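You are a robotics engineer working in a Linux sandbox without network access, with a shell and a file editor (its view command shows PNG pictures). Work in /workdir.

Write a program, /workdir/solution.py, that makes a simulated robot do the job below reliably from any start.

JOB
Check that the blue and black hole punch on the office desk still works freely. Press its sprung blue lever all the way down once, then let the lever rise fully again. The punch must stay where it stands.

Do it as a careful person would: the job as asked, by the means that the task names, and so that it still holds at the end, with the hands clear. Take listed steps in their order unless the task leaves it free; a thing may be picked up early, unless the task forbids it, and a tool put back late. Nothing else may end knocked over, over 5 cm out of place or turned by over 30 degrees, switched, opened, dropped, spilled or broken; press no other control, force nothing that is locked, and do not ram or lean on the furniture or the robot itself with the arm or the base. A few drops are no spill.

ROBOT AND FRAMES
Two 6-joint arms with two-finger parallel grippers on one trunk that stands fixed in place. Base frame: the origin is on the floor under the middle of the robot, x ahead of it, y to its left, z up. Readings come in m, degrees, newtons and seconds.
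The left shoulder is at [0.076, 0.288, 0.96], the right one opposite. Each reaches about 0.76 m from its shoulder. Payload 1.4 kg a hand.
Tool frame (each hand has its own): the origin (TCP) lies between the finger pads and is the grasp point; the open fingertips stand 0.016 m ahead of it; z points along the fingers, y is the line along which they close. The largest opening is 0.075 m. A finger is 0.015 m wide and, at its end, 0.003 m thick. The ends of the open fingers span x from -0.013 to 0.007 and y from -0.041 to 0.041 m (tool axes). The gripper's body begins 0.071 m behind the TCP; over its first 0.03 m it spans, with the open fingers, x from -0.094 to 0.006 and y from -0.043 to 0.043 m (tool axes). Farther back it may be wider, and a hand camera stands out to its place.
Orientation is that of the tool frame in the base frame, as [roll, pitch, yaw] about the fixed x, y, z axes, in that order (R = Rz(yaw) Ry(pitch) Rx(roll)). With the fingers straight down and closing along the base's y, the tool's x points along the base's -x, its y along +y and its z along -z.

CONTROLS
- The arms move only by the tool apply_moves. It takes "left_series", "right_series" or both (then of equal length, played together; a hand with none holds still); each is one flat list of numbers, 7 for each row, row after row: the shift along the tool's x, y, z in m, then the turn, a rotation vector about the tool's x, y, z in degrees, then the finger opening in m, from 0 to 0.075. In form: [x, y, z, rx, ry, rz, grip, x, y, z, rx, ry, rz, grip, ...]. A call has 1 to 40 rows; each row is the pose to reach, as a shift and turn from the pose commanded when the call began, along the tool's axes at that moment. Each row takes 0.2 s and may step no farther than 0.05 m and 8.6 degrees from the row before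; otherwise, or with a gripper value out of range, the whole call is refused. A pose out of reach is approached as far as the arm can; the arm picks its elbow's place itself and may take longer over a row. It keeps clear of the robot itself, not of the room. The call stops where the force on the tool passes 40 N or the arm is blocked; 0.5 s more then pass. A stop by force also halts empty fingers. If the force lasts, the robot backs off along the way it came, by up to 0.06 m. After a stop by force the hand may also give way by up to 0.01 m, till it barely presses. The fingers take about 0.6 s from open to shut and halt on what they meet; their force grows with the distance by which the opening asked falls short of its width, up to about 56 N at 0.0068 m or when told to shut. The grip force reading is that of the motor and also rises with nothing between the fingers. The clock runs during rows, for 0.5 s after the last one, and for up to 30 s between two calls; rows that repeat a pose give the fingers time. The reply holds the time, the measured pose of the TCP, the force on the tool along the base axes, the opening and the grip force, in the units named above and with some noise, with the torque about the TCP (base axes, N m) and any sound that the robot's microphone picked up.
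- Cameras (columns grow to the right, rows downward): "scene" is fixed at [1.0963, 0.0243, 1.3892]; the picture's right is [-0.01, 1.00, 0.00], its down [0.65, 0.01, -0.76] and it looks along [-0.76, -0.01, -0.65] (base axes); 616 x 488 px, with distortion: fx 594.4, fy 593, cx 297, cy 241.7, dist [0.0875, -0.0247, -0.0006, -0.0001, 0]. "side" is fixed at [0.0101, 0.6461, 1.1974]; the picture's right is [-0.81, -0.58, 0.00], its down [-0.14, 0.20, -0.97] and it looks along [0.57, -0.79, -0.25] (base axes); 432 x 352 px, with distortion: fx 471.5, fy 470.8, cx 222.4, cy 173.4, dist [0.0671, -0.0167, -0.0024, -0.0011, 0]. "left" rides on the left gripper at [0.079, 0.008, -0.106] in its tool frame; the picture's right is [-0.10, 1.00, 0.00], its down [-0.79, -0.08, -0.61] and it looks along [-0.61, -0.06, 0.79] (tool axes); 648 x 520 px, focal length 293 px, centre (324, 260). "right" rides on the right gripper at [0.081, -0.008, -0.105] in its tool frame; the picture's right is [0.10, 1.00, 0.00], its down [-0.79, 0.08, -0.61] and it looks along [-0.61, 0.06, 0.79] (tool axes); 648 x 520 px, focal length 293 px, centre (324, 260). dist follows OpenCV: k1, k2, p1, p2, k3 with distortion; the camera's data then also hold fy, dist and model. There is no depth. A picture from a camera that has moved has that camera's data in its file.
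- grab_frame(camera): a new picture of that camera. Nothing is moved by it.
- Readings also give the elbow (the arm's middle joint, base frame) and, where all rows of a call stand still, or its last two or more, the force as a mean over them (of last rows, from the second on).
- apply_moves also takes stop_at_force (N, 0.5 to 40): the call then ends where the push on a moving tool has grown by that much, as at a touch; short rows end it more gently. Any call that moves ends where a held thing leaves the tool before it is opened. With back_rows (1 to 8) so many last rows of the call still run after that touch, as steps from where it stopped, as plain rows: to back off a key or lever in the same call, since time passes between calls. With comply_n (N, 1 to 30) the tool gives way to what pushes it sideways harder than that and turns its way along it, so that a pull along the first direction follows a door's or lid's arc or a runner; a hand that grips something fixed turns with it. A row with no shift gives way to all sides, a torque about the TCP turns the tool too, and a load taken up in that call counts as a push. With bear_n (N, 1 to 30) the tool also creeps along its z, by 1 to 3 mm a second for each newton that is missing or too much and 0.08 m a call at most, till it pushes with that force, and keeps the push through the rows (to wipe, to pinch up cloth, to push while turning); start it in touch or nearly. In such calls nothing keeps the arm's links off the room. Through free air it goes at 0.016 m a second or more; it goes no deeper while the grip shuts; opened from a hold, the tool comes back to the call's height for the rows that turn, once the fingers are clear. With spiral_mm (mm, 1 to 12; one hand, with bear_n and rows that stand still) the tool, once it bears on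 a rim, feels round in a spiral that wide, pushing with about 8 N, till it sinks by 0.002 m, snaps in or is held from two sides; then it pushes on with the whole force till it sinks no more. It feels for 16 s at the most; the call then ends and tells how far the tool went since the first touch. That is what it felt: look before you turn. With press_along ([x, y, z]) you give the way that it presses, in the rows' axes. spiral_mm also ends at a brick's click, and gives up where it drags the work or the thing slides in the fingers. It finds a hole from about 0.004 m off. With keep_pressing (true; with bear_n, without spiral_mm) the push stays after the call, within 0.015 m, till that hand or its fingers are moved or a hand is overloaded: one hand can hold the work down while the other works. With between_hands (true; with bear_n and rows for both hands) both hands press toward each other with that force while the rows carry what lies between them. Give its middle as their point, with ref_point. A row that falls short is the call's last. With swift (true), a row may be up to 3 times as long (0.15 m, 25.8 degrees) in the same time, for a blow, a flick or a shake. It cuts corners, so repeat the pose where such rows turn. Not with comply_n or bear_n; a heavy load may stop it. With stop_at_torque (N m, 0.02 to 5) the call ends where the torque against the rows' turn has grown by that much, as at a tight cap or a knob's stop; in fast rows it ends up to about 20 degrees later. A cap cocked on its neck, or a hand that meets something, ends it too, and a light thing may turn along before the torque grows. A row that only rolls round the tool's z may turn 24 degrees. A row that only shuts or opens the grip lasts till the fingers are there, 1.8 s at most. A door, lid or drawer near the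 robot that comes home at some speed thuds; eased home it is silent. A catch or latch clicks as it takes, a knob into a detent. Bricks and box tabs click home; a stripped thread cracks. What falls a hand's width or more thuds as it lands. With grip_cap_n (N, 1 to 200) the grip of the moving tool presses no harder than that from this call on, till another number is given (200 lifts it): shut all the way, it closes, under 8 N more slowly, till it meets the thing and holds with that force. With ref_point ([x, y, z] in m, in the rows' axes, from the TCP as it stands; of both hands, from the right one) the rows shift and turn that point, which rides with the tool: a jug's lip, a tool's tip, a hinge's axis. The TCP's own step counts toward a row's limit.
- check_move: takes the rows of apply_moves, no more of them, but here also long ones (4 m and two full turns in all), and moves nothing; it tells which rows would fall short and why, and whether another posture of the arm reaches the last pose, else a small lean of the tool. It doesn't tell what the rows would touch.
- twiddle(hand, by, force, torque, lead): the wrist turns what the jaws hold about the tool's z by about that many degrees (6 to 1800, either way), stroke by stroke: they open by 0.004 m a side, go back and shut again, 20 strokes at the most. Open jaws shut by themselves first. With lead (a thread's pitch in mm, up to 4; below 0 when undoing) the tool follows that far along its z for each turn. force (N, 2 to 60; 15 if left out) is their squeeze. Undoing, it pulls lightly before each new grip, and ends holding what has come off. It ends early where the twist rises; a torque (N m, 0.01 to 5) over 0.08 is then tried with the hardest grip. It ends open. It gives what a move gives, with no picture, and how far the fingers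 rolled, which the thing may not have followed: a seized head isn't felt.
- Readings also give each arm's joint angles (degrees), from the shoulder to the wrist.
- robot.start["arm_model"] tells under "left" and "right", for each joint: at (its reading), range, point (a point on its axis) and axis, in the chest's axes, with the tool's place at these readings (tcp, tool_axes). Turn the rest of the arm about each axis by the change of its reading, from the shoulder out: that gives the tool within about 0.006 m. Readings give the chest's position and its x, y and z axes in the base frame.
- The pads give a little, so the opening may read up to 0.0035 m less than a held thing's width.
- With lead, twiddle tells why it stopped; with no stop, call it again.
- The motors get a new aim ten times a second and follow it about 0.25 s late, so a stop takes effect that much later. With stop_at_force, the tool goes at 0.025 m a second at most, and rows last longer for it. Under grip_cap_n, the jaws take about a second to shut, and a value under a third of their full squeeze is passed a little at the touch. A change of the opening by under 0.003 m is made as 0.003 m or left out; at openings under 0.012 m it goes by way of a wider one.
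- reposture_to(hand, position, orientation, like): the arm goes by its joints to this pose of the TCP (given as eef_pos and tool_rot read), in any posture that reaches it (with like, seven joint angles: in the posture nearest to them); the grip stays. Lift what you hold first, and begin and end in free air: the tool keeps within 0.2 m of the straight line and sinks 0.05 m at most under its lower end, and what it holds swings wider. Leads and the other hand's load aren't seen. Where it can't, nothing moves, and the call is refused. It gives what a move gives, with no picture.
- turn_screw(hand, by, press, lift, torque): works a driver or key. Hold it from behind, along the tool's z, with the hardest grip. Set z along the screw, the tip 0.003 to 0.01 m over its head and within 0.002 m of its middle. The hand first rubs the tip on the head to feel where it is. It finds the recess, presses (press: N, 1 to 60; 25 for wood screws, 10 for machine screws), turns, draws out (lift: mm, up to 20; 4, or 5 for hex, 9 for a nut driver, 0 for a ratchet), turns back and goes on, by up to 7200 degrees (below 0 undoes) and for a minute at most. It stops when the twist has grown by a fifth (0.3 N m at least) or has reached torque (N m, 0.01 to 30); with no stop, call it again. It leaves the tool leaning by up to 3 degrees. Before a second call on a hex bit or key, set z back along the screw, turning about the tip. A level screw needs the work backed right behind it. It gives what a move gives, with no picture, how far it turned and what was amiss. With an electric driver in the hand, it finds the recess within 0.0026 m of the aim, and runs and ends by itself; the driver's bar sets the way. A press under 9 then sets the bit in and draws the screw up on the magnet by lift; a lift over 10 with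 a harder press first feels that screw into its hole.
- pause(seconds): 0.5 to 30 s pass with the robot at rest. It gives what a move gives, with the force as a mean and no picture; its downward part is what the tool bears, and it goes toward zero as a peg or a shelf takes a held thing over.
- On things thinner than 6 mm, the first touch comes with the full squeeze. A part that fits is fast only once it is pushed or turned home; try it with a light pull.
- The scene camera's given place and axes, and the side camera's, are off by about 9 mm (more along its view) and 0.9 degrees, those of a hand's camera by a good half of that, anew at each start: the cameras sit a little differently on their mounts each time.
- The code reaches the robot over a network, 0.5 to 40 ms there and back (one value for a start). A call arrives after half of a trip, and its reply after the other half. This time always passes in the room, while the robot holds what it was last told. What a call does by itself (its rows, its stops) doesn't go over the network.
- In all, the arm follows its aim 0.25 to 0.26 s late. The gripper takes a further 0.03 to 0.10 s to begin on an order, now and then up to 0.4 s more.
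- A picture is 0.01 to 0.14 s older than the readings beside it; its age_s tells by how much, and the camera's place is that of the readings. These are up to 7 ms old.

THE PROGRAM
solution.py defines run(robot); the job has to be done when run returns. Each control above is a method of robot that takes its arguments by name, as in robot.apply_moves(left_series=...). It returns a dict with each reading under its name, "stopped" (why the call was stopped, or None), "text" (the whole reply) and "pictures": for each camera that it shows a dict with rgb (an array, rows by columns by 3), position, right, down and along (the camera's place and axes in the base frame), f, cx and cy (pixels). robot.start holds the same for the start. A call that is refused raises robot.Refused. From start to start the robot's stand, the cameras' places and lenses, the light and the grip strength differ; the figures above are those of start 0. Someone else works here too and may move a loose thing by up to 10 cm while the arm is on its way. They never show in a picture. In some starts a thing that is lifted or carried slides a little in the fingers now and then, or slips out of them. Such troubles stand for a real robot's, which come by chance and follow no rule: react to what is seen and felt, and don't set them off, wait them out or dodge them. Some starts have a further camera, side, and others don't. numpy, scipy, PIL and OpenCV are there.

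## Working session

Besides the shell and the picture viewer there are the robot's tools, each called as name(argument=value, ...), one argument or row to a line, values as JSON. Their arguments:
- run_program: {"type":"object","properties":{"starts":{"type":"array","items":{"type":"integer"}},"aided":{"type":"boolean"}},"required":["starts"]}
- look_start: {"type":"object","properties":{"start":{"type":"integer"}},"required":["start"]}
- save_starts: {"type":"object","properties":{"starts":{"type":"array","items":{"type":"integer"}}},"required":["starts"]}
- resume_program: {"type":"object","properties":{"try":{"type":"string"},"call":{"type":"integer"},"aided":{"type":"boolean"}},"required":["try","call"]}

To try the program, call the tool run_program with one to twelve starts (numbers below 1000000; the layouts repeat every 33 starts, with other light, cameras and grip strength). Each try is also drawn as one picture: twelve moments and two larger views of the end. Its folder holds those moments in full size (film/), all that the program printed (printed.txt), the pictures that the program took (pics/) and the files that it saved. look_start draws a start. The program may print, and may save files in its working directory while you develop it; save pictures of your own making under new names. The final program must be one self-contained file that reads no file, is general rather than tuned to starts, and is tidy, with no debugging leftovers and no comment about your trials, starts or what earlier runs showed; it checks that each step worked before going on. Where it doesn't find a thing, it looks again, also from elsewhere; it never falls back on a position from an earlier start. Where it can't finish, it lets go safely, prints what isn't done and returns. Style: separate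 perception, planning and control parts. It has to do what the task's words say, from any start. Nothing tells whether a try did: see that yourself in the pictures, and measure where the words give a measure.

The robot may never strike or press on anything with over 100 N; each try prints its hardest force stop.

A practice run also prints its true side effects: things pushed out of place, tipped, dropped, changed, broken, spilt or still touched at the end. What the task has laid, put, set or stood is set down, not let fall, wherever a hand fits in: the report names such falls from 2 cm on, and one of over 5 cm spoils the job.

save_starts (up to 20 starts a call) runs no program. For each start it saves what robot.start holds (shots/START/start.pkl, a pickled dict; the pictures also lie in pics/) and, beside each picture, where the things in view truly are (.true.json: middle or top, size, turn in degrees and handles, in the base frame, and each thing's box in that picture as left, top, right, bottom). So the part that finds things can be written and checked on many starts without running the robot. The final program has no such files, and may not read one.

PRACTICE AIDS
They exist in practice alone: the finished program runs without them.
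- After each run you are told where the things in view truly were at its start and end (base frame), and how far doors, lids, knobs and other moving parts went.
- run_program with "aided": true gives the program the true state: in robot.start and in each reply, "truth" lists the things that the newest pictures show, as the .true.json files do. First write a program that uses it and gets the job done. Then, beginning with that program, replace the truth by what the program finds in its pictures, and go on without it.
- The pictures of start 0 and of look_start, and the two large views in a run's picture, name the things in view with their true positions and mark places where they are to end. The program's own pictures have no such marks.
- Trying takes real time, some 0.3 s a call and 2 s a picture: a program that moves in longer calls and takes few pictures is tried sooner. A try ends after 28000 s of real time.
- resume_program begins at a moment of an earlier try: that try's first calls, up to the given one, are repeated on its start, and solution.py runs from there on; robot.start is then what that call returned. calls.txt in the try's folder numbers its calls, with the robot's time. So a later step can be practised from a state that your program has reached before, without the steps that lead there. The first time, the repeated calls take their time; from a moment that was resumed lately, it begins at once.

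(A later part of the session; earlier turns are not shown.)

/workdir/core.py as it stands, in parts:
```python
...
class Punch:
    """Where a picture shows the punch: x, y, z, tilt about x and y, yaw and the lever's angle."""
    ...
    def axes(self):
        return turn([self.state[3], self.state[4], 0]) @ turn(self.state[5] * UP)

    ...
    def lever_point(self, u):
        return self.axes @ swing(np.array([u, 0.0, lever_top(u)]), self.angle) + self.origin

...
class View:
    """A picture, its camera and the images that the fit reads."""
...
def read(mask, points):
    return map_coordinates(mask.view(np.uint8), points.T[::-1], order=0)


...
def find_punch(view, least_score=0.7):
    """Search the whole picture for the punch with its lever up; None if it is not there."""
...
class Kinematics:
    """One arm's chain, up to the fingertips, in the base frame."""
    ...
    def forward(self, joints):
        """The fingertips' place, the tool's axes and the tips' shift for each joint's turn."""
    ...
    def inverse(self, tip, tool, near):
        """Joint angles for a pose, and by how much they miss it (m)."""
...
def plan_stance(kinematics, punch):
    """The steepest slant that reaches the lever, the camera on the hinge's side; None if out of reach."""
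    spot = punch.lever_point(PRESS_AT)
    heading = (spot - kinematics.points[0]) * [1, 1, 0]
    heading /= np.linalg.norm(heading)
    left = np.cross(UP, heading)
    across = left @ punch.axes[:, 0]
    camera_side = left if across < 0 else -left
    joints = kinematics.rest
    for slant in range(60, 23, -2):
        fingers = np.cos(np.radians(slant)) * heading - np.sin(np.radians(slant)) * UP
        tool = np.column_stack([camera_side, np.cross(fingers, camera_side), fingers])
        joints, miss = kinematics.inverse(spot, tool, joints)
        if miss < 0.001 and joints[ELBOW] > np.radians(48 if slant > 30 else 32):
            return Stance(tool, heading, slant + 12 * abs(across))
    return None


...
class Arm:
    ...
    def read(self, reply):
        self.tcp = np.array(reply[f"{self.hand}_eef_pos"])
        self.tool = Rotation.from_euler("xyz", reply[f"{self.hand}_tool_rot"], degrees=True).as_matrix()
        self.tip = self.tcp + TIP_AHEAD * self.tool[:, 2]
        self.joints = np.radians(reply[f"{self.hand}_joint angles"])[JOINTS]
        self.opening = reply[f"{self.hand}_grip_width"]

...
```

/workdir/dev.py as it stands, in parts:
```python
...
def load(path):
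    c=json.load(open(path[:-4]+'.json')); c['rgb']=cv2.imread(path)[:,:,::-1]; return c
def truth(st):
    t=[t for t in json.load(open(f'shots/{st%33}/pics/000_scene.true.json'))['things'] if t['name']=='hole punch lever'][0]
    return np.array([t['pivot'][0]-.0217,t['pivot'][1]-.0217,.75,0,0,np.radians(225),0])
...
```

```bash
cd /workdir && cat tail.py extra1.py extra2.py; echo ------; cat kin.py; echo -----; cat exp1.py; ls
```

```text
# ---- development hooks ----
import pickle as _pk
_LOG=open('dev.txt','w'); _S={}
def _log(*a): print(*a,file=_LOG,flush=True)
def _r(x,k=1000): return np.round(np.array(x)*k,1).tolist()
_look=Arm.look
def _look2(self):
    r=self.robot.grab_frame(camera=self.hand); d={t['name']:t for t in r.get('truth',[])}
    _S['arm']=self; _S['truth']=(d.get('hole punch lever',{}).get('now'),d.get('hole punch',{}).get('centre'))
    return self.camera.view(r['pictures'][self.hand], self.tcp, self.tool, self.opening)
Arm.look=_look2
_read=Arm.read
def _read2(self,reply):
    _read(self,reply); self.F=reply.get(self.hand+'_mean force'); self.reply=reply
Arm.read=_read2
def _wrap(fn):
    def g(view,*a,**k):
        p=fn(view,*a,**k); arm=_S.get('arm')
        if p is None: _log(fn.__name__,None)
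        elif view.tilt_spread<.03: _log('fixed',round(p.score,2),_r(p.origin),_r(p.state[5],57.3))
        else: _log(fn.__name__[:3],arm.hand[0],round(p.score,2),'ang',_r(p.angle,57.3),'true',*_S['truth'],'tip',_r(p.on_lever(arm.tip)),'F',np.round(arm.F,1).tolist(),'lag',round(arm.lag(arm.aim),3),'dip',round(float(np.degrees(np.arcsin(-arm.tool[2,2])))))
        return p
    return g
find_punch=_wrap(find_punch); follow_punch=_wrap(follow_punch)
def EXTRA(arm,punch,stance,trail): pass
def EXTRA(arm,punch,stance,trail):
    rb=arm.robot
    for n in (20,25,30,30):
        r=rb.apply_moves(left_series=[0,0,0,0,0,0,0]*15,bear_n=n,press_along=(arm.aim[1].T@-UP).tolist(),keep_pressing=True); arm.read(r)
        _log('bear',n,r['stopped'],'|'.join(l for l in r['text'].split('\n') if not l.startswith(('right','chest'))))
        follow_punch(arm.look(),punch,LEVER_TRAVEL)
        if r['stopped']: break
    arm.aim=(arm.tip,arm.tool); rb.apply_moves(left_series=[*(arm.tool.T@UP*.04),0,0,0,0]); raise SystemExit
def EXTRA(arm,punch,stance,trail):
    slack=np.zeros(6); base=arm.aim
    aims=[arm.pushing_aim(arm.tip,stance.tool,f,slack) for f in np.arange(16,30,2)]
    try: arm.command(aims+aims[-1:]*5+aims[::-1]+[base],step=.015)
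    except Trouble as e: _log(e,arm.F); raise SystemExit
    _log('surge ok',arm.F,arm.reply['text'][-200:]); follow_punch(arm.look(),punch,LEVER_TRAVEL)
------
import pickle, numpy as np
from scipy.spatial.transform import Rotation as Rot
from scipy.optimize import least_squares
s=pickle.load(open('shots/0/start.pkl','rb'))
def fk(m,q):
    R=np.eye(3); t=np.zeros(3)
    for a0,a,p,ax in zip(m['at'],q,m['point'],m['axis']):
        r=Rot.from_rotvec(np.radians(a-a0)*np.array(ax)).as_matrix()
        t=t+R@(np.array(p)-r@np.array(p)); R=R@r
    return R@np.array(m['tcp'])+t+np.array([0,0,.96]), R@np.array(m['tool_axes']).T
def frame(az,dip,roll=0):
    az,dip=np.radians([az,dip])
    z=np.array([np.cos(az)*np.cos(dip),np.sin(az)*np.cos(dip),-np.sin(dip)])
    y=np.array([-np.sin(az),np.cos(az),0]); R=np.c_[np.cross(y,z),y,z]
    return R@Rot.from_euler('z',roll,degrees=True).as_matrix()
def ik(m,p,R):
    idx=[0,1,3,4,5,6]; q=np.array(m['at'],float); rg=np.array(m['range'])[idx]
    def res(x):
        qq=q.copy(); qq[idx]=x; pp,RR=fk(m,qq)
        return np.r_[(pp-p)*1000,Rot.from_matrix(RR@R.T).as_rotvec()*200]
    r=least_squares(res,np.clip(q[idx],rg[:,0]+1,rg[:,1]-1),bounds=(rg[:,0],rg[:,1]))
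    return r.x, np.linalg.norm(r.fun)
if __name__=='__main__':
  for h in ([0.727,0.062,0.822],[0.692,0.027,0.822],[0.656,-0.008,0.822]):
    for hand,sy in (('left',.3),('right',-.3)):
        m=s['arm_model'][hand]; az=np.degrees(np.arctan2(h[1]-sy,h[0]-.06))
        for roll in (0,90):
          for dip in (20,25,30,35,40,45,50,55,60):
            R=frame(az,dip,roll); q,e=ik(m,np.array(h)-.016*R[:,2],R)
            if e<1: print(h,hand,round(az),roll,dip,np.round(q),round(e,1))
-----
import numpy as np, pickle
from scipy.spatial.transform import Rotation as Rot
from scipy.optimize import least_squares
np.set_printoptions(precision=1, suppress=True, linewidth=200)
IDX=[0,1,3,4,5,6]; K=np.array([80,80,80,10,10,10.])
def frame(az,dip,roll=0):
    az,dip=np.radians([az,dip])
    z=np.array([np.cos(az)*np.cos(dip),np.sin(az)*np.cos(dip),-np.sin(dip)])
    y=np.array([-np.sin(az),np.cos(az),0]); R=np.c_[np.cross(y,z),y,z]
    return R@Rot.from_euler('z',roll,degrees=True).as_matrix()
class Kin:
    def __init__(s,m):
        s.at=np.radians(m['at'])[IDX]; s.pt=np.array(m['point'])[IDX]+[0,0,.96]; s.ax=np.array(m['axis'])[IDX]; s.rg=np.radians(m['range'])[IDX]
        s.R0=Rot.from_matrix(np.array(m['tool_axes']).T).as_matrix(); s.tip=np.array(m['tcp'])+[0,0,.96]+.016*s.R0[:,2]
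    def fk(s,q):
        R=np.eye(3); t=np.zeros(3); A=[];P=[]
        for d,p,ax in zip(q-s.at,s.pt,s.ax):
            A.append(R@ax);P.append(R@p+t)
            r=Rot.from_rotvec(d*ax).as_matrix(); t=t+R@(p-r@p); R=R@r
        tip=R@s.tip+t; A=np.array(A)
        return tip,R@s.R0,np.vstack([np.cross(A,tip-np.array(P)).T,A.T])
    def ik(s,p,R,q0):
        def res(x):
            pp,RR,_=s.fk(x); return np.r_[(pp-p)*1000,Rot.from_matrix(RR@R.T).as_rotvec()*200]
        r=least_squares(res,np.clip(q0,s.rg[:,0]+.01,s.rg[:,1]-.01),bounds=s.rg.T); return r.x,np.linalg.norm(r.fun)
class Arm:
    def __init__(s,robot,hand):
        s.log=[]; s.kin=Kin(robot.start['arm_model'][hand])
        s.robot,s.hand=robot,hand; s.take(robot.start); s.cp,s.cR=s.p.copy(),s.R.copy(); s.grip=.075
    def take(s,r):
        s.r=r; s.R=Rot.from_euler('xyz',r[s.hand+'_tool_rot'],degrees=True).as_matrix(); s.p=np.array(r[s.hand+'_eef_pos'])+.016*s.R[:,2]; s.F=np.array(r.get(s.hand+'_mean force',r[s.hand+'_force']))
        s.q=np.radians(r[s.hand+'_joint angles'])[IDX]
    def go(s,p,R=None,grip=None,step=.03,hold=0,**kw):
        R=s.cR if R is None else R
        if grip is not None: s.grip=grip
        d=s.cR.T@(p-.016*R[:,2]-s.cp+.016*s.cR[:,2]); rv=Rot.from_matrix(s.cR.T@R).as_rotvec(degrees=True)
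        n=int(max(1,np.ceil(np.linalg.norm(d)/step),np.ceil(np.linalg.norm(rv)/7)))
        rows=[np.r_[d*k/n,rv*k/n,s.grip] for k in list(range(1,n+1))+[n]*hold]
        s.take(s.robot.apply_moves(**{s.hand+'_series':np.concatenate(rows).tolist()},**kw))
        s.cp,s.cR=np.array(p),R; want=(s.cp,s.cR)
        if s.r['stopped']: s.cp,s.cR=s.p.copy(),s.R.copy()
        s.log.append((*want,{k:v for k,v in s.r.items() if k!='pictures'}))
        return s.r
def lever(r):
    d={t['name']:t for t in r.get('truth',[])}
    return d.get('hole punch lever',{}).get('now'),d.get('hole punch',{}).get('centre'),d.get('hole punch',{}).get('yaw')
def run(robot):
    t=[t for t in robot.start['truth'] if t['name']=='hole punch lever'][0]
    h=np.array(t['handles'][0]); pv=np.array(t['pivot']); a=Arm(robot,'left'); kin=a.kin
    out=(h-pv)*[1,1,0]; u0=np.linalg.norm(out); out/=u0; w0=h[2]-pv[2]
    az=np.degrees(np.arctan2(h[1]-.3,h[0]-.06))
    for dip in range(50,20,-1):
        R=frame(az,dip,90); q,e=kin.ik(h,R,a.q)
        if e<1 and q[2]>np.radians(50): break
    a.go(h+[0,0,.12]-.10*np.array([R[0,2],R[1,2],0]),R,hold=2,grip=0); robot.grab_frame(camera='left')
    a.go(h+[0,0,.05],R,hold=3); a.go(h+[0,0,.03],R,step=.005,hold=2); robot.grab_frame(camera='left')
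    off=kin.ik(a.cp,a.cR,a.q)[0]-kin.ik(a.p,a.R,a.q)[0]
    def push(p,f,**kw):
        q=kin.ik(p,R,a.q)[0]; J=kin.fk(q)[2]
        pc,Rc,_=kin.fk(q+off+J[2]*-f/K); return a.go(pc,Rc,**kw)
    push(h+[0,0,.003],0,step=.005,hold=2)
    z0=h[2]
    rec=[]
    for f in [2,4,6,8,10,12,14,16,18,19,20,21,22,23,24,26,28,30]:
        drop=np.clip(z0-a.p[2]-.0004*f,0,.02); u=np.sqrt(u0**2+w0**2-(w0-drop)**2)
        p=pv+out*u; p[2]=a.p[2]
        r=push(p,f,step=.008,hold=2)
        g=robot.grab_frame(camera='left') if 6<f<19 else {}
        rec.append((f,a.log[-1],lever(g),h,out,R))
        if r['stopped']: break
    a.go(h+[0,0,.05],R,step=.01,hold=2)
    robot.grab_frame(camera='left')
    pickle.dump((robot.start['arm_model'],rec),open('log.pkl','wb'))
S.pkl
ana.py
core.py
crops.py
dev.py
exp1.py
extra1.py
extra2.py
kin.py
pics
runs
shapefit.py
shapefit2.py
sheet.py
shots
solution.py
start0
stiff.py
t1.py
t2.py
t3.py
t4.py
tail.py
```

```bash
cd /workdir && cat dev.py && cat > t5.py <<'E'
import pickle, numpy as np, core as c, exp1
s=pickle.load(open('shots/0/start.pkl','rb'))
print(s['arm_model']['left'], s['chest position'], s['chest axes'])
k=c.Kinematics(s,'left'); k1=exp1.Kin(s['arm_model']['left'])
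q=np.radians(s['left_joint angles'])[c.JOINTS]
print(k.forward(q)[:2], k1.fk(q)[:2])
p=c.find_punch(c.View(s['pictures']['scene'])); print(p)
spot=p.lever_point(c.PRESS_AT); print(spot)
E
python t5.py
```

```text
import json, cv2, numpy as np, pickle, time, re
from core import *
def load(path):
    c=json.load(open(path[:-4]+'.json')); c['rgb']=cv2.imread(path)[:,:,::-1]; return c
def truth(st):
    t=[t for t in json.load(open(f'shots/{st%33}/pics/000_scene.true.json'))['things'] if t['name']=='hole punch lever'][0]
    return np.array([t['pivot'][0]-.0217,t['pivot'][1]-.0217,.75,0,0,np.radians(225),0])
MOUNT={}
for hand in ('left','right'):
    s=pickle.load(open('shots/0/start.pkl','rb')); p=s['pictures'][hand]; R=Rotation.from_euler('xyz',s[hand+'_tool_rot'],degrees=True).as_matrix()
    MOUNT[hand]=(R.T@(p['position']-s[hand+'_eef_pos']),np.array([p['right'],p['down'],p['along']])@R)
def tool_of(c,hand='left'):
    t,A=MOUNT[hand]; R=np.array([c['right'],c['down'],c['along']]).T@A; return np.array(c['position'])-R@t,R
def draw(v,p,size=400,text='',zoom=True):
    im=(255*(v.rgb[:,:,::-1]/255.)**.7).astype(np.uint8)
    cv2.drawContours(im,cv2.findContours((~v.visible).astype(np.uint8),0,1)[0],-1,(255,0,255),1)
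    if p is None: im=cv2.resize(im,(size,size))
    else:
        px=v.project(p.corners()); a=np.clip(px,0,im.shape[1::-1]); cen=(a.max(0)+a.min(0))/2; k=size/(np.ptp(a,axis=0).max()*1.15)
        A=np.array([[k,0,size/2-k*cen[0]],[0,k,size/2-k*cen[1]]]); im=cv2.warpAffine(im,A,(size,size),flags=cv2.INTER_CUBIC)
        s=outline(v,p)
        for q,b in zip(along_edges(px,s),s[:,5]): cv2.circle(im,tuple((q*k+A[:,2]).round().astype(int).tolist()),1,(0,255,255) if b else (0,0,255),-1)
    cv2.putText(im,text,(4,size-8),0,.55,(0,255,0),2); return im
def sheet(T,path='pics/a.png',n=4):
    while len(T)%n: T.append(T[0]*0)
    cv2.imwrite(path,np.vstack([np.hstack(T[i:i+n]) for i in range(0,len(T),n)]))
def err(p,st):
    d=p.state-truth(st); d[5]=(d[5]+np.pi)%(2*np.pi)-np.pi; return f"{p.score:.2f} {(d[:3]*1000).round().astype(int)} {np.degrees(d[3:6]).round().astype(int)}"
{'at': [38.18, 5.16, 0.0, 87.01, 87.48, 89.52, 37.98], 'range': [[-148.0, 173.0], [-88.0, 118.0], [0.0, 0.0], [2.0, 175.0], [-88.0, 88.0], [2.0, 178.0], [-118.0, 118.0]], 'point': [[0.06, 0.3, -0.0409], [0.0757, 0.2876, 0.0], [0.0757, 0.2876, 0.0], [0.0944, 0.2729, 0.2629], [0.2886, 0.1202, 0.3136], [0.32, 0.0955, 0.2398], [0.289, 0.1196, 0.2043]], 'axis': [[0.0, 0.0, -1.0], [0.6181, 0.7861, 0.0], [0.0, 0.0, 0.0], [0.6181, 0.7861, 0.0], [0.6181, 0.7861, 0.0], [0.7861, -0.6181, 0.006], [0.0005, 0.0104, 0.9999]], 'slides': [False, False, False, False, False, False, False], 'tcp': [0.2449, 0.1184, 0.0733], 'tool_axes': [[-1.0, 0.0034, 0.0005], [0.0034, 0.9999, -0.0104], [-0.0005, -0.0104, -0.9999]]} [0.0, -0.0001, 0.9601] [[1.0, 0.0, 0.0], [0.0, 1.0, 0.0], [0.0, 0.0, 1.0]]
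(array([0.2, 0.1, 1. ]), array([[-1.,  0., -0.],
       [ 0.,  1., -0.],
       [ 0., -0., -1.]])) (array([0.2, 0.1, 1. ]), array([[-1.,  0., -0.],
       [ 0.,  1., -0.],
       [ 0., -0., -1.]]))
Punch(state=array([ 0.7,  0.1,  0.8, -0. ,  0. ,  3.9, -0. ]), score=np.float64(0.8288534216238054))
[0.7 0.1 0.8]
```

```bash
cd /workdir && cat > t5.py <<'E'
import pickle, numpy as np, core as c, dev
np.set_printoptions(precision=3,suppress=True)
s=pickle.load(open('shots/0/start.pkl','rb'))
for hand in ('left','right'):
  k=c.Kinematics(s,hand)
  for st in (0,1):
    punch=c.Punch(dev.truth(st)); spot=punch.lever_point(c.PRESS_AT)
    heading = (spot - k.points[0]) * [1, 1, 0]; heading /= np.linalg.norm(heading)
    left=np.cross(c.UP,heading); print(hand,st,spot,left@punch.axes[:,0])
    for slant in range(60,23,-6):
        f=np.cos(np.radians(slant)) * heading - np.sin(np.radians(slant)) * c.UP
        tool=np.column_stack([left,np.cross(f,left),f])
        j,m=k.inverse(spot,tool,k.rest); print(slant,np.degrees(j).round(),round(m,4))
E
python t5.py
```

```text
left 0 [0.725 0.061 0.822] -0.9044292090105313
60 [ 24.  83.  14.  47.  91. -88.] 0.0325
54 [ 24.  83.  14.  43.  92. -87.] 0.0172
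48 [ 24.  84.  14.  40.  93. -87.] 0.0023
42 [ 24.  72.  43.  17.  93. -87.] 0.0
36 [ 24.  68.  56.   2.  94. -87.] 0.0
30 [ 24.  66.  64. -11.  94. -88.] 0.0
24 [ 24.  67.  70. -23.  94. -88.] 0.0
left 1 [ 0.655 -0.01   0.822] -0.953698746020311
60 [ 32.  81.  14.  53.  92. -87.] 0.0096
54 [ 32.  71.  36.  37.  93. -86.] 0.0
48 [ 32.  64.  54.  20.  93. -87.] 0.0
42 [ 32.  60.  66.   6.  93. -87.] 0.0
36 [ 32.  59.  74.  -7.  94. -87.] 0.0
30 [ 32.  59.  81. -19.  94. -88.] 0.0
24 [ 32.  60.  85. -31.  95. -88.] 0.0
right 0 [0.725 0.061 0.822] -0.2839072485048616
60 [25. 85. 14. 38. 90. 90.] 0.0662
54 [25. 86. 14. 34. 89. 89.] 0.0517
48 [25. 87. 14. 30. 89. 89.] 0.0377
42 [25. 88. 14. 26. 88. 88.] 0.0244
36 [25. 89. 14. 21. 87. 88.] 0.0118
30 [24. 91. 14. 15. 86. 88.] 0.0004
24 [24. 82. 37. -5. 86. 88.] 0.0
right 1 [ 0.655 -0.01   0.822] -0.32560753638308143
60 [22. 81. 14. 55. 88. 86.] 0.004
54 [21. 67. 44. 33. 87. 86.] 0.0
48 [21. 61. 60. 17. 87. 87.] 0.0
42 [21. 58. 70.  4. 86. 87.] 0.0
36 [21. 57. 78. -9. 86. 87.] 0.0
30 [ 21.  57.  84. -21.  86.  88.] 0.0
24 [ 21.  58.  88. -33.  85.  88.] 0.0
```

```bash
cd /workdir && python - <<'E'
s=open('core.py').read()
s=s.replace("    joints = kinematics.rest\n    for slant","    for slant").replace("kinematics.inverse(spot, tool, joints)","kinematics.inverse(spot, tool, kinematics.rest)")
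open('core.py','w').write(s)
E
cat > t5.py <<'E'
import pickle, numpy as np, core as c, dev,time
np.set_printoptions(precision=3,suppress=True)
s=pickle.load(open('shots/0/start.pkl','rb'))
for hand in ('left','right'):
  k=c.Kinematics(s,hand)
  for st in (0,2,1):
    t=time.time(); p=c.plan_stance(k,c.Punch(dev.truth(st))); print(hand,st,p and p.merit,time.time()-t)
E
python t5.py; cat core.py tail.py extra1.py > solution.py
```

```text
left 0 50.853150508126376 0.3075432777404785
left 2 55.16953173547829 0.2285904884338379
left 1 61.44438495224373 0.14905571937561035
right 0 29.40688698205834 0.5404379367828369
right 2 41.6484101167302 0.31391167640686035
right 1 55.90729043659698 0.10569357872009277
```

run_program(
  starts=[0,2],
  aided=true,
)

```text
start 0: the program ran to its end; ended at 47 s after 30 calls; force stops 0; side effects: office punch lever is still touched; picture: runs/007_start0/film.png
truly, at the start (base frame, m): hole punch lever middle [0.746, 0.081, 0.808], turned to -0.0 degrees (shut 0.0, open 16.0)
truly, at the end (base frame, m): hole punch lever middle [0.747, 0.081, 0.808], turned to -0.0 degrees (shut 0.0, open 16.0); hole punch middle [0.754, 0.088, 0.769], turned -44.0 degrees; office badge middle [0.966, -0.095, 0.75], turned -45.0 degrees
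truly, parts that move: hole punch lever turns from 0 (shut) to 16 (open) degrees: -0 at the start, -0 to 16 on the way, -0 at the end

start 2: the program ran to its end; ended at 57 s after 38 calls; force stops 0; side effects: office punch lever is still touched; picture: runs/007_start2/film.png
truly, at the start (base frame, m): hole punch lever middle [0.71, 0.046, 0.808], turned to -0.0 degrees (shut 0.0, open 16.0); safe ok key middle [0.318, 0.547, 1.016], slid to -0.0 (shut 0.0, open 0.003); safe nine key middle [0.318, 0.547, 1.044], slid to -0.0 (shut 0.0, open 0.003); safe six key middle [0.318, 0.547, 1.072], slid to -0.0 (shut 0.0, open 0.003); safe three key middle [0.318, 0.547, 1.1], slid to -0.0 (shut 0.0, open 0.003); safe zero key middle [0.299, 0.567, 1.016], slid to -0.0 (shut 0.0, open 0.003); safe eight key middle [0.299, 0.567, 1.044], slid to -0.0 (shut 0.0, open 0.003); safe five key middle [0.299, 0.567, 1.072], slid to -0.0 (shut 0.0, open 0.003); safe two key middle [0.299, 0.567, 1.1], slid to -0.0 (shut 0.0, open 0.003); safe clear key middle [0.279, 0.587, 1.016], slid to -0.0 (shut 0.0, open 0.003); safe seven key middle [0.279, 0.587, 1.044], slid to -0.0 (shut 0.0, open 0.003); safe four key middle [0.279, 0.587, 1.072], slid to -0.0 (shut 0.0, open 0.003); safe one key middle [0.279, 0.587, 1.1], slid to -0.0 (shut 0.0, open 0.003)
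truly, at the end (base frame, m): hole punch lever middle [0.71, 0.046, 0.808], turned to -0.0 degrees (shut 0.0, open 16.0); hole punch middle [0.718, 0.053, 0.769], turned -45.0 degrees; office badge middle [0.931, -0.13, 0.75], turned -45.0 degrees
truly, parts that move: hole punch lever turns from 0 (shut) to 16 (open) degrees: -0 at the start, -0 to 16 on the way, -0 at the end; safe ok key slides from 0 (shut) to 3 (open) mm: -0 at the start, -0 to -0 on the way, -0 at the end; safe nine key slides from 0 (shut) to 3 (open) mm: -0 at the start, -0 to -0 on the way, -0 at the end; safe six key slides from 0 (shut) to 3 (open) mm: -0 at the start, -0 to -0 on the way, -0 at the end; safe three key slides from 0 (shut) to 3 (open) mm: -0 at the start, -0 to -0 on the way, -0 at the end; safe zero key slides from 0 (shut) to 3 (open) mm: -0 at the start, -0 to -0 on the way, -0 at the end; safe eight key slides from 0 (shut) to 3 (open) mm: -0 at the start, -0 to -0 on the way, -0 at the end; safe five key slides from 0 (shut) to 3 (open) mm: -0 at the start, -0 to -0 on the way, -0 at the end
```

```bash
cd /workdir && cat $(find runs/007* -name dev.txt) | cut -c1-900
```

```text
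fixed 0.83 [739.4, 78.1, 754.7] 225.3
find_punch None
fin l 0.95 ang 0.0 true -0.0 [0.753, 0.088, 0.769] tip [83.5, -76.4, 135.3] F [-7.7, 3.4, -1.1] lag 0.005 dip 42
fin l 0.94 ang 0.0 true -0.0 [0.753, 0.088, 0.769] tip [36.8, 3.8, 52.6] F [-11.2, 4.7, -0.0] lag 0.006 dip 38
fin l 0.93 ang -0.0 true -0.0 [0.753, 0.088, 0.769] tip [37.7, 1.7, 18.9] F [-2.5, 0.6, 1.8] lag 0.008 dip 38
fol l 0.91 ang 0.8 true 0.0 [0.753, 0.088, 0.769] tip [37.5, 2.2, 5.7] F [-1.8, 0.1, 2.4] lag 0.03 dip 38
fol l 0.91 ang 3.8 true 3.3 [0.753, 0.088, 0.769] tip [37.2, 2.2, 5.6] F [2.7, -2.3, 5.0] lag 0.055 dip 38
fol l 0.92 ang 7.0 true 6.5 [0.753, 0.088, 0.769] tip [37.3, 2.0, 4.8] F [1.3, -1.2, 5.9] lag 0.081 dip 38
fol l 0.93 ang 10.0 true 9.6 [0.753, 0.088, 0.769] tip [35.9, 1.8, 4.3] F [-3.3, 1.8, 8.3] lag 0.106 dip 38
fol l 0.91 ang 13.9 true 13.5 [0.753, 0.088, 0.769] tip [35.6, 1.0, 3.4] F [-0.6, 0.4, 9.6] lag 0.128 dip 38
fol l 0.93 ang 16.3 true 16.0 [0.753, 0.088, 0.769] tip [35.6, 1.3, 2.9] F [0.6, -0.4, 12.3] lag 0.156 dip 38
fol l 0.93 ang 16.3 true 16.0 [0.753, 0.088, 0.769] tip [35.4, 1.3, 2.5] F [-0.3, 0.0, 15.0] lag 0.183 dip 37
fol l 0.93 ang 16.3 true 16.0 [0.753, 0.088, 0.769] tip [35.8, 0.9, 2.0] F [-3.6, 1.7, 17.1] lag 0.207 dip 38
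bear 20 None time: 37.2|left_eef_pos: [0.7067, 0.0585, 0.8028]|left_tool_rot: [127.5, 0.2, 70.3]|left_force: [-7.8, 3.3, 20.7]|left_mean force: [-7.12, 2.98, 20.15]|left_still pressing with: 20|left_ft_torque: [-0.18, -0.14, -0.16]|left_grip_width: 0.0|left_finger_force: 43.0|left_joint angles: [25.1, 70.9, 0.0, 55.6, 1.2, 94.2, -86.6]|left_elbow: [0.3041, 0.186, 1.0469]|left joints allow a turn about the tool's z of: [30.0, -210.0]
fol l 0.92 ang 16.4 true 16.0 [0.753, 0.088, 0.769] tip [34.6, 2.9, 2.3] F [-7.1, 3.0, 20.2] lag 0.208 dip 37
bear 25 None time: 41.3|left_eef_pos: [0.7202, 0.0524, 0.7985]|left_tool_rot: [123.8, 0.3, 70.6]|left_force: [-7.3, 3.0, 22.0]|left_mean force: [-7.84, 3.18, 21.96]|left_still pressing with: 25|left_ft_torque: [-0.26, -0.16, -0.15]|left_grip_width: 0.0|left_finger_force: 42.6|left_joint angles: [25.2, 75.0, 0.0, 51.0, -2.1, 94.6, -86.5]|left_elbow: [0.3089, 0.183, 1.028]|left joints allow a turn about the tool's z of: [30.0, -210.0]
fol l 0.91 ang 16.4 true 16.0 [0.754, 0.088, 0.769] tip [29.2, 17.5, 2.0] F [-7.8, 3.2, 22.0] lag 0.214 dip 34
bear 30 stopped in row 15 (left hand): the arm was blocked (hand on something outside); the commanded pose is now the measured one time: 45.8|left_eef_pos: [0.7537, 0.0441, 0.8285]|left_tool_rot: [109.0, 0.3, 71.5]|left_force: [-19.0, 8.8, 7.1]|left_mean force: [-8.07, 3.2, 23.23]|left_ft_torque: [-0.09, -0.01, 0.05]|left_grip_width: 0.0|left_finger_force: 43.4|left_joint angles: [25.0, 81.4, 0.0, 43.9, -16.2, 96.1, -87.6]|left_elbow: [0.315, 0.181, 0.9999]|left joints allow a turn about the tool's z of: [30.0, -200.0]|stops so far: 1|stopped in row 15 (left hand): the arm was blocked (hand on something outside); the commanded pose is now the measured one
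follow_punch None
fixed 0.94 [715.2, 49.0, 745.9] 224.6
fixed 0.88 [709.8, 56.2, 741.9] 225.0
fin l 0.96 ang 0.0 true -0.0 [0.718, 0.053, 0.769] tip [68.1, -69.1, 130.8] F [-8.2, 3.9, -1.5] lag 0.004 dip 46
fin l 0.97 ang 0.0 true -0.0 [0.718, 0.053, 0.769] tip [31.5, 3.9, 55.5] F [-10.4, 5.0, -0.2] lag 0.007 dip 43
fin l 0.96 ang 0.0 true -0.0 [0.718, 0.053, 0.769] tip [32.2, -0.5, 17.3] F [2.9, -1.4, 1.4] lag 0.008 dip 44
fin l 0.96 ang 0.0 true -0.0 [0.718, 0.053, 0.769] tip [31.1, -1.8, 16.8] F [2.1, -0.1, 1.2] lag 0.008 dip 44
fin l 0.95 ang 0.0 true -0.0 [0.718, 0.053, 0.769] tip [38.2, 0.4, 14.4] F [3.0, -1.1, 0.8] lag 0.007 dip 44
fol l 0.95 ang 0.6 true -0.0 [0.718, 0.053, 0.769] tip [38.1, -1.3, 5.6] F [-5.4, 3.2, 2.9] lag 0.027 dip 44
fol l 0.95 ang 0.8 true 0.3 [0.718, 0.053, 0.769] tip [37.7, -0.2, 5.6] F [-5.0, 2.9, 4.8] lag 0.053 dip 44
fol l 0.95 ang 4.2 true 3.6 [0.718, 0.053, 0.769] tip [36.5, -0.3, 5.2] F [-1.9, 0.8, 6.2] lag 0.073 dip 44
fol l 0.96 ang 5.8 true 5.3 [0.718, 0.053, 0.769] tip [36.5, -0.5, 4.9] F [-1.2, 1.5, 8.4] lag 0.098 dip 45
fol l 0.95 ang 9.1 true 8.7 [0.718, 0.053, 0.769] tip [36.6, -0.2, 4.5] F [-1.3, 1.2, 10.3] lag 0.118 dip 45
fol l 0.95 ang 12.1 true 11.8 [0.718, 0.053, 0.769] tip [36.3, -0.4, 3.7] F [0.7, 0.1, 12.3] lag 0.142 dip 45
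fol l 0.96 ang 13.2 true 12.9 [0.718, 0.053, 0.769] tip [36.2, -0.5, 3.7] F [-0.9, 0.7, 15.0] lag 0.167 dip 44
fol l 0.95 ang 14.5 true 14.3 [0.718, 0.053, 0.769] tip [36.4, -0.2, 3.4] F [-2.7, 1.9, 17.1] lag 0.188 dip 44
fol l 0.95 ang 16.3 true 16.0 [0.718, 0.053, 0.769] tip [35.8, -0.5, 3.5] F [-1.6, 1.4, 18.3] lag 0.207 dip 45
fol l 0.95 ang 16.3 true 16.0 [0.718, 0.053, 0.769] tip [35.8, -0.3, 3.4] F [1.2, -0.6, 21.0] lag 0.227 dip 44
bear 20 None time: 46.5|left_eef_pos: [0.6676, 0.0176, 0.8076]|left_tool_rot: [134.2, -0.3, 66.8]|left_force: [0.5, -0.8, 20.7]|left_mean force: [0.7, -0.68, 20.88]|left_still pressing with: 20|left_ft_torque: [-0.12, -0.2, -0.11]|left_grip_width: 0.0|left_finger_force: 43.9|left_joint angles: [29.9, 67.6, 0.0, 56.1, 10.7, 95.0, -85.5]|left_elbow: [0.2889, 0.168, 1.061]|left joints allow a turn about the tool's z of: [30.0, -200.0]
fol l 0.95 ang 16.4 true 16.0 [0.718, 0.053, 0.769] tip [35.0, -0.2, 2.8] F [0.7, -0.7, 20.9] lag 0.227 dip 44
bear 25 None time: 50.5|left_eef_pos: [0.6669, 0.0192, 0.8005]|left_tool_rot: [135.2, -1.3, 67.5]|left_force: [-6.7, 2.8, 24.1]|left_mean force: [-6.39, 3.16, 23.74]|left_still pressing with: 25|left_ft_torque: [-0.08, -0.27, -0.16]|left_grip_width: 0.0|left_finger_force: 43.5|left_joint angles: [30.1, 69.0, 0.0, 54.4, 12.2, 96.3, -85.5]|left_elbow: [0.29, 0.1661, 1.0551]|left joints allow a turn about the tool's z of: [30.0, -200.0]
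fol l 0.95 ang 16.3 true 16.0 [0.718, 0.053, 0.769] tip [35.4, -0.1, 2.1] F [-6.4, 3.2, 23.7] lag 0.221 dip 45
bear 30 stopped in row 15 (left hand): the arm was blocked (hand on something outside); the commanded pose is now the measured one time: 55.2|left_eef_pos: [0.7011, 0.0109, 0.8346]|left_tool_rot: [123.5, -2.0, 69.7]|left_force: [-16.3, 7.7, 8.4]|left_mean force: [-8.12, 3.95, 25.87]|left_ft_torque: [-0.13, -0.29, 0.02]|left_grip_width: 0.0|left_finger_force: 43.4|left_joint angles: [30.0, 71.2, 0.0, 50.8, 1.9, 99.1, -86.3]|left_elbow: [0.2939, 0.1651, 1.045]|left joints allow a turn about the tool's z of: [30.0, -200.0]|stops so far: 1|stopped in row 15 (left hand): the arm was blocked (hand on something outside); the commanded pose is now the measured one
fol l 0.96 ang -0.6 true 2.2 [0.718, 0.053, 0.769] tip [28.0, 21.9, 6.1] F [-8.1, 4.0, 25.9] lag 0.27 dip 33
```

```bash
cd /workdir && cat core.py tail.py extra2.py > solution.py
```

```text
(no output)
```

run_program(
  starts=[0,2,12,15],
  aided=true,
)

```text
start 0: the program ran to its end; ended at 38 s after 24 calls; force stops 0; side effects: office punch lever is still touched; picture: runs/008_start0/film.png
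truly, at the start (base frame, m): hole punch lever middle [0.746, 0.081, 0.808], turned to -0.0 degrees (shut 0.0, open 16.0)
truly, at the end (base frame, m): hole punch lever middle [0.746, 0.081, 0.808], turned to -0.0 degrees (shut 0.0, open 16.0); hole punch middle [0.754, 0.088, 0.769], turned -45.0 degrees; office badge middle [0.966, -0.095, 0.75], turned -45.0 degrees
truly, parts that move: hole punch lever turns from 0 (shut) to 16 (open) degrees: -0 at the start, -0 to 16 on the way, -0 at the end

start 2: the program ran to its end; ended at 67 s after 38 calls; force stops 0; side effects: none; picture: runs/008_start2/film.png
truly, at the start (base frame, m): hole punch lever middle [0.71, 0.046, 0.808], turned to -0.0 degrees (shut 0.0, open 16.0); safe ok key middle [0.318, 0.547, 1.016], slid to -0.0 (shut 0.0, open 0.003); safe nine key middle [0.318, 0.547, 1.044], slid to -0.0 (shut 0.0, open 0.003); safe six key middle [0.318, 0.547, 1.072], slid to -0.0 (shut 0.0, open 0.003); safe three key middle [0.318, 0.547, 1.1], slid to -0.0 (shut 0.0, open 0.003); safe zero key middle [0.299, 0.567, 1.016], slid to -0.0 (shut 0.0, open 0.003); safe eight key middle [0.299, 0.567, 1.044], slid to -0.0 (shut 0.0, open 0.003); safe five key middle [0.299, 0.567, 1.072], slid to -0.0 (shut 0.0, open 0.003); safe two key middle [0.299, 0.567, 1.1], slid to -0.0 (shut 0.0, open 0.003); safe clear key middle [0.279, 0.587, 1.016], slid to -0.0 (shut 0.0, open 0.003); safe seven key middle [0.279, 0.587, 1.044], slid to -0.0 (shut 0.0, open 0.003); safe four key middle [0.279, 0.587, 1.072], slid to -0.0 (shut 0.0, open 0.003); safe one key middle [0.279, 0.587, 1.1], slid to -0.0 (shut 0.0, open 0.003)
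truly, at the end (base frame, m): hole punch lever middle [0.71, 0.046, 0.808], turned to -0.0 degrees (shut 0.0, open 16.0); safe ok key middle [0.318, 0.547, 1.016], slid to -0.0 (shut 0.0, open 0.003); safe nine key middle [0.318, 0.547, 1.044], slid to -0.0 (shut 0.0, open 0.003); safe six key middle [0.318, 0.547, 1.072], slid to -0.0 (shut 0.0, open 0.003); safe three key middle [0.318, 0.547, 1.1], slid to -0.0 (shut 0.0, open 0.003); safe zero key middle [0.299, 0.567, 1.016], slid to -0.0 (shut 0.0, open 0.003); safe eight key middle [0.299, 0.567, 1.044], slid to -0.0 (shut 0.0, open 0.003); safe five key middle [0.299, 0.567, 1.072], slid to -0.0 (shut 0.0, open 0.003); safe two key middle [0.299, 0.567, 1.1], slid to -0.0 (shut 0.0, open 0.003); safe clear key middle [0.279, 0.587, 1.016], slid to -0.0 (shut 0.0, open 0.003); safe seven key middle [0.279, 0.587, 1.044], slid to -0.0 (shut 0.0, open 0.003); safe four key middle [0.279, 0.587, 1.072], slid to -0.0 (shut 0.0, open 0.003); safe one key middle [0.279, 0.587, 1.1], slid to -0.0 (shut 0.0, open 0.003)
truly, parts that move: hole punch lever turns from 0 (shut) to 16 (open) degrees: -0 at the start, -0 to 16 on the way, -0 at the end; safe ok key slides from 0 (shut) to 3 (open) mm: -0 at the start, -0 to -0 on the way, -0 at the end; safe nine key slides from 0 (shut) to 3 (open) mm: -0 at the start, -0 to -0 on the way, -0 at the end; safe six key slides from 0 (shut) to 3 (open) mm: -0 at the start, -0 to -0 on the way, -0 at the end; safe three key slides from 0 (shut) to 3 (open) mm: -0 at the start, -0 to -0 on the way, -0 at the end; safe zero key slides from 0 (shut) to 3 (open) mm: -0 at the start, -0 to -0 on the way, -0 at the end; safe eight key slides from 0 (shut) to 3 (open) mm: -0 at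 the start, -0 to -0 on the way, -0 at the end; safe five key slides from 0 (shut) to 3 (open) mm: -0 at the start, -0 to -0 on the way, -0 at the end

start 12: the program ran to its end; ended at 37 s after 24 calls; force stops 0; side effects: office punch lever is still touched; picture: runs/008_start12/film.png
truly, at the start (base frame, m): hole punch lever middle [0.746, 0.081, 0.808], turned to -0.0 degrees (shut 0.0, open 16.0); safe ok key middle [0.353, 0.583, 1.016], slid to -0.0 (shut 0.0, open 0.003); safe nine key middle [0.353, 0.583, 1.044], slid to -0.0 (shut 0.0, open 0.003); safe six key middle [0.353, 0.583, 1.072], slid to -0.0 (shut 0.0, open 0.003); safe three key middle [0.353, 0.583, 1.1], slid to -0.0 (shut 0.0, open 0.003); safe zero key middle [0.334, 0.603, 1.016], slid to -0.0 (shut 0.0, open 0.003); safe eight key middle [0.334, 0.603, 1.044], slid to -0.0 (shut 0.0, open 0.003)
truly, at the end (base frame, m): hole punch lever middle [0.747, 0.081, 0.808], turned to -0.0 degrees (shut 0.0, open 16.0); hole punch middle [0.754, 0.089, 0.769], turned -44.0 degrees; office badge middle [0.966, -0.094, 0.75], turned -45.0 degrees
truly, parts that move: hole punch lever turns from 0 (shut) to 16 (open) degrees: -0 at the start, -0 to 16 on the way, -0 at the end; safe ok key slides from 0 (shut) to 3 (open) mm: -0 at the start, -0 to -0 on the way, -0 at the end; safe nine key slides from 0 (shut) to 3 (open) mm: -0 at the start, -0 to -0 on the way, -0 at the end; safe six key slides from 0 (shut) to 3 (open) mm: -0 at the start, -0 to -0 on the way, -0 at the end; safe three key slides from 0 (shut) to 3 (open) mm: -0 at the start, -0 to -0 on the way, -0 at the end; safe zero key slides from 0 (shut) to 3 (open) mm: -0 at the start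, -0 to -0 on the way, -0 at the end; safe eight key slides from 0 (shut) to 3 (open) mm: -0 at the start, -0 to -0 on the way, -0 at the end

start 15: the program ran to its end; ended at 41 s after 26 calls; force stops 0; side effects: office punch lever is still touched; picture: runs/008_start15/film.png
truly, at the start (base frame, m): hole punch lever middle [0.746, 0.081, 0.808], turned to -0.0 degrees (shut 0.0, open 16.0); safe ok key middle [0.354, 0.583, 1.016], slid to -0.0 (shut 0.0, open 0.003); safe nine key middle [0.354, 0.583, 1.044], slid to -0.0 (shut 0.0, open 0.003); safe six key middle [0.354, 0.583, 1.072], slid to -0.0 (shut 0.0, open 0.003); safe three key middle [0.354, 0.583, 1.1], slid to -0.0 (shut 0.0, open 0.003)
truly, at the end (base frame, m): hole punch lever middle [0.747, 0.081, 0.808], turned to -0.0 degrees (shut 0.0, open 16.0); hole punch middle [0.754, 0.088, 0.769], turned -44.0 degrees; office badge middle [0.966, -0.095, 0.75], turned -45.0 degrees
truly, parts that move: hole punch lever turns from 0 (shut) to 16 (open) degrees: -0 at the start, -0 to 16 on the way, -0 at the end; safe ok key slides from 0 (shut) to 3 (open) mm: -0 at the start, -0 to -0 on the way, -0 at the end; safe nine key slides from 0 (shut) to 3 (open) mm: -0 at the start, -0 to -0 on the way, -0 at the end; safe six key slides from 0 (shut) to 3 (open) mm: -0 at the start, -0 to -0 on the way, -0 at the end; safe three key slides from 0 (shut) to 3 (open) mm: -0 at the start, -0 to -0 on the way, -0 at the end
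```

```bash
cd /workdir && for f in $(find runs/008* -name dev.txt); do echo $f; tail -5 $f | cut -c1-330; done; cat runs/008_start0/calls.txt | tail -3 | cut -c1-300
```

```text
runs/008_start0/dev.txt
fol l 0.91 ang 13.7 true 13.3 [0.753, 0.088, 0.769] tip [35.1, 2.9, 4.6] F [3.9, -1.4, 9.7] lag 0.134 dip 37
fol l 0.93 ang 16.3 true 16.0 [0.753, 0.088, 0.769] tip [35.4, 2.0, 3.6] F [-0.7, 0.5, 12.0] lag 0.158 dip 38
fol l 0.92 ang 16.3 true 16.0 [0.753, 0.088, 0.769] tip [35.1, 1.9, 3.7] F [1.3, -0.7, 14.8] lag 0.186 dip 38
fol l 0.92 ang 16.3 true 16.0 [0.753, 0.088, 0.769] tip [34.5, 2.4, 2.8] F [-3.1, 1.4, 17.2] lag 0.21 dip 38
the arm was stopped (stopped in row 16 (left hand): the arm was blocked (hand on something outside); the commanded pose is now the measured one) None
runs/008_start12/dev.txt
fol l 0.85 ang 10.6 true 13.1 [0.753, 0.089, 0.769] tip [34.7, 0.1, 1.9] F [2.4, -1.0, 9.6] lag 0.133 dip 36
fol l 0.9 ang 16.2 true 15.9 [0.753, 0.089, 0.769] tip [33.0, 2.0, 3.8] F [2.4, -0.9, 12.3] lag 0.16 dip 36
fol l 0.89 ang 16.4 true 16.0 [0.753, 0.089, 0.769] tip [33.0, 1.7, 3.7] F [-0.2, 0.4, 14.6] lag 0.188 dip 35
fol l 0.89 ang 16.4 true 16.0 [0.753, 0.089, 0.769] tip [32.9, 1.8, 3.5] F [-0.1, 0.3, 16.5] lag 0.211 dip 36
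the arm was stopped (stopped in row 14 (left hand): the arm was blocked (hand on something outside); the commanded pose is now the measured one) None
runs/008_start15/dev.txt
fol l 0.92 ang 14.2 true 13.9 [0.753, 0.088, 0.769] tip [32.1, 2.7, 3.3] F [2.5, -1.0, 11.1] lag 0.161 dip 37
fol l 0.93 ang 16.3 true 16.0 [0.753, 0.088, 0.769] tip [31.7, 2.0, 3.1] F [2.1, -0.6, 13.4] lag 0.186 dip 37
fol l 0.93 ang 16.3 true 16.0 [0.753, 0.088, 0.769] tip [30.9, -0.5, 4.3] F [-1.0, 0.9, 16.4] lag 0.211 dip 38
fol l 0.93 ang 16.3 true 16.0 [0.753, 0.088, 0.769] tip [32.8, 5.0, 0.2] F [-4.6, 2.2, 18.7] lag 0.227 dip 38
the arm was stopped (stopped in row 15 (left hand): the arm was blocked (hand on something outside); the commanded pose is now the measured one) None
runs/008_start2/dev.txt
left joints allow a turn about the tool's z of: [30.0, -200.0]
chest position: [-0.0003, 0.0001, 0.96]
chest axes: [[1.0, 0.0, 0.0005], [0.0, 1.0, 0.0], [-0.0005, 0.0, 1.0]]
fol l 0.95 ang 16.3 true 16.0 [0.718, 0.053, 0.769] tip [35.5, -1.4, 2.5] F [0.1, 0.1, 19.9] lag 0.227 dip 45
fol l 0.96 ang 1.3 true -0.0 [0.718, 0.053, 0.769] tip [43.0, -1.4, 35.8] F [3.8, -2.2, -2.1] lag 0.013 dip 46
22 33.8 s apply_moves
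23 33.8 s grab_frame
24 37.9 s apply_moves
```

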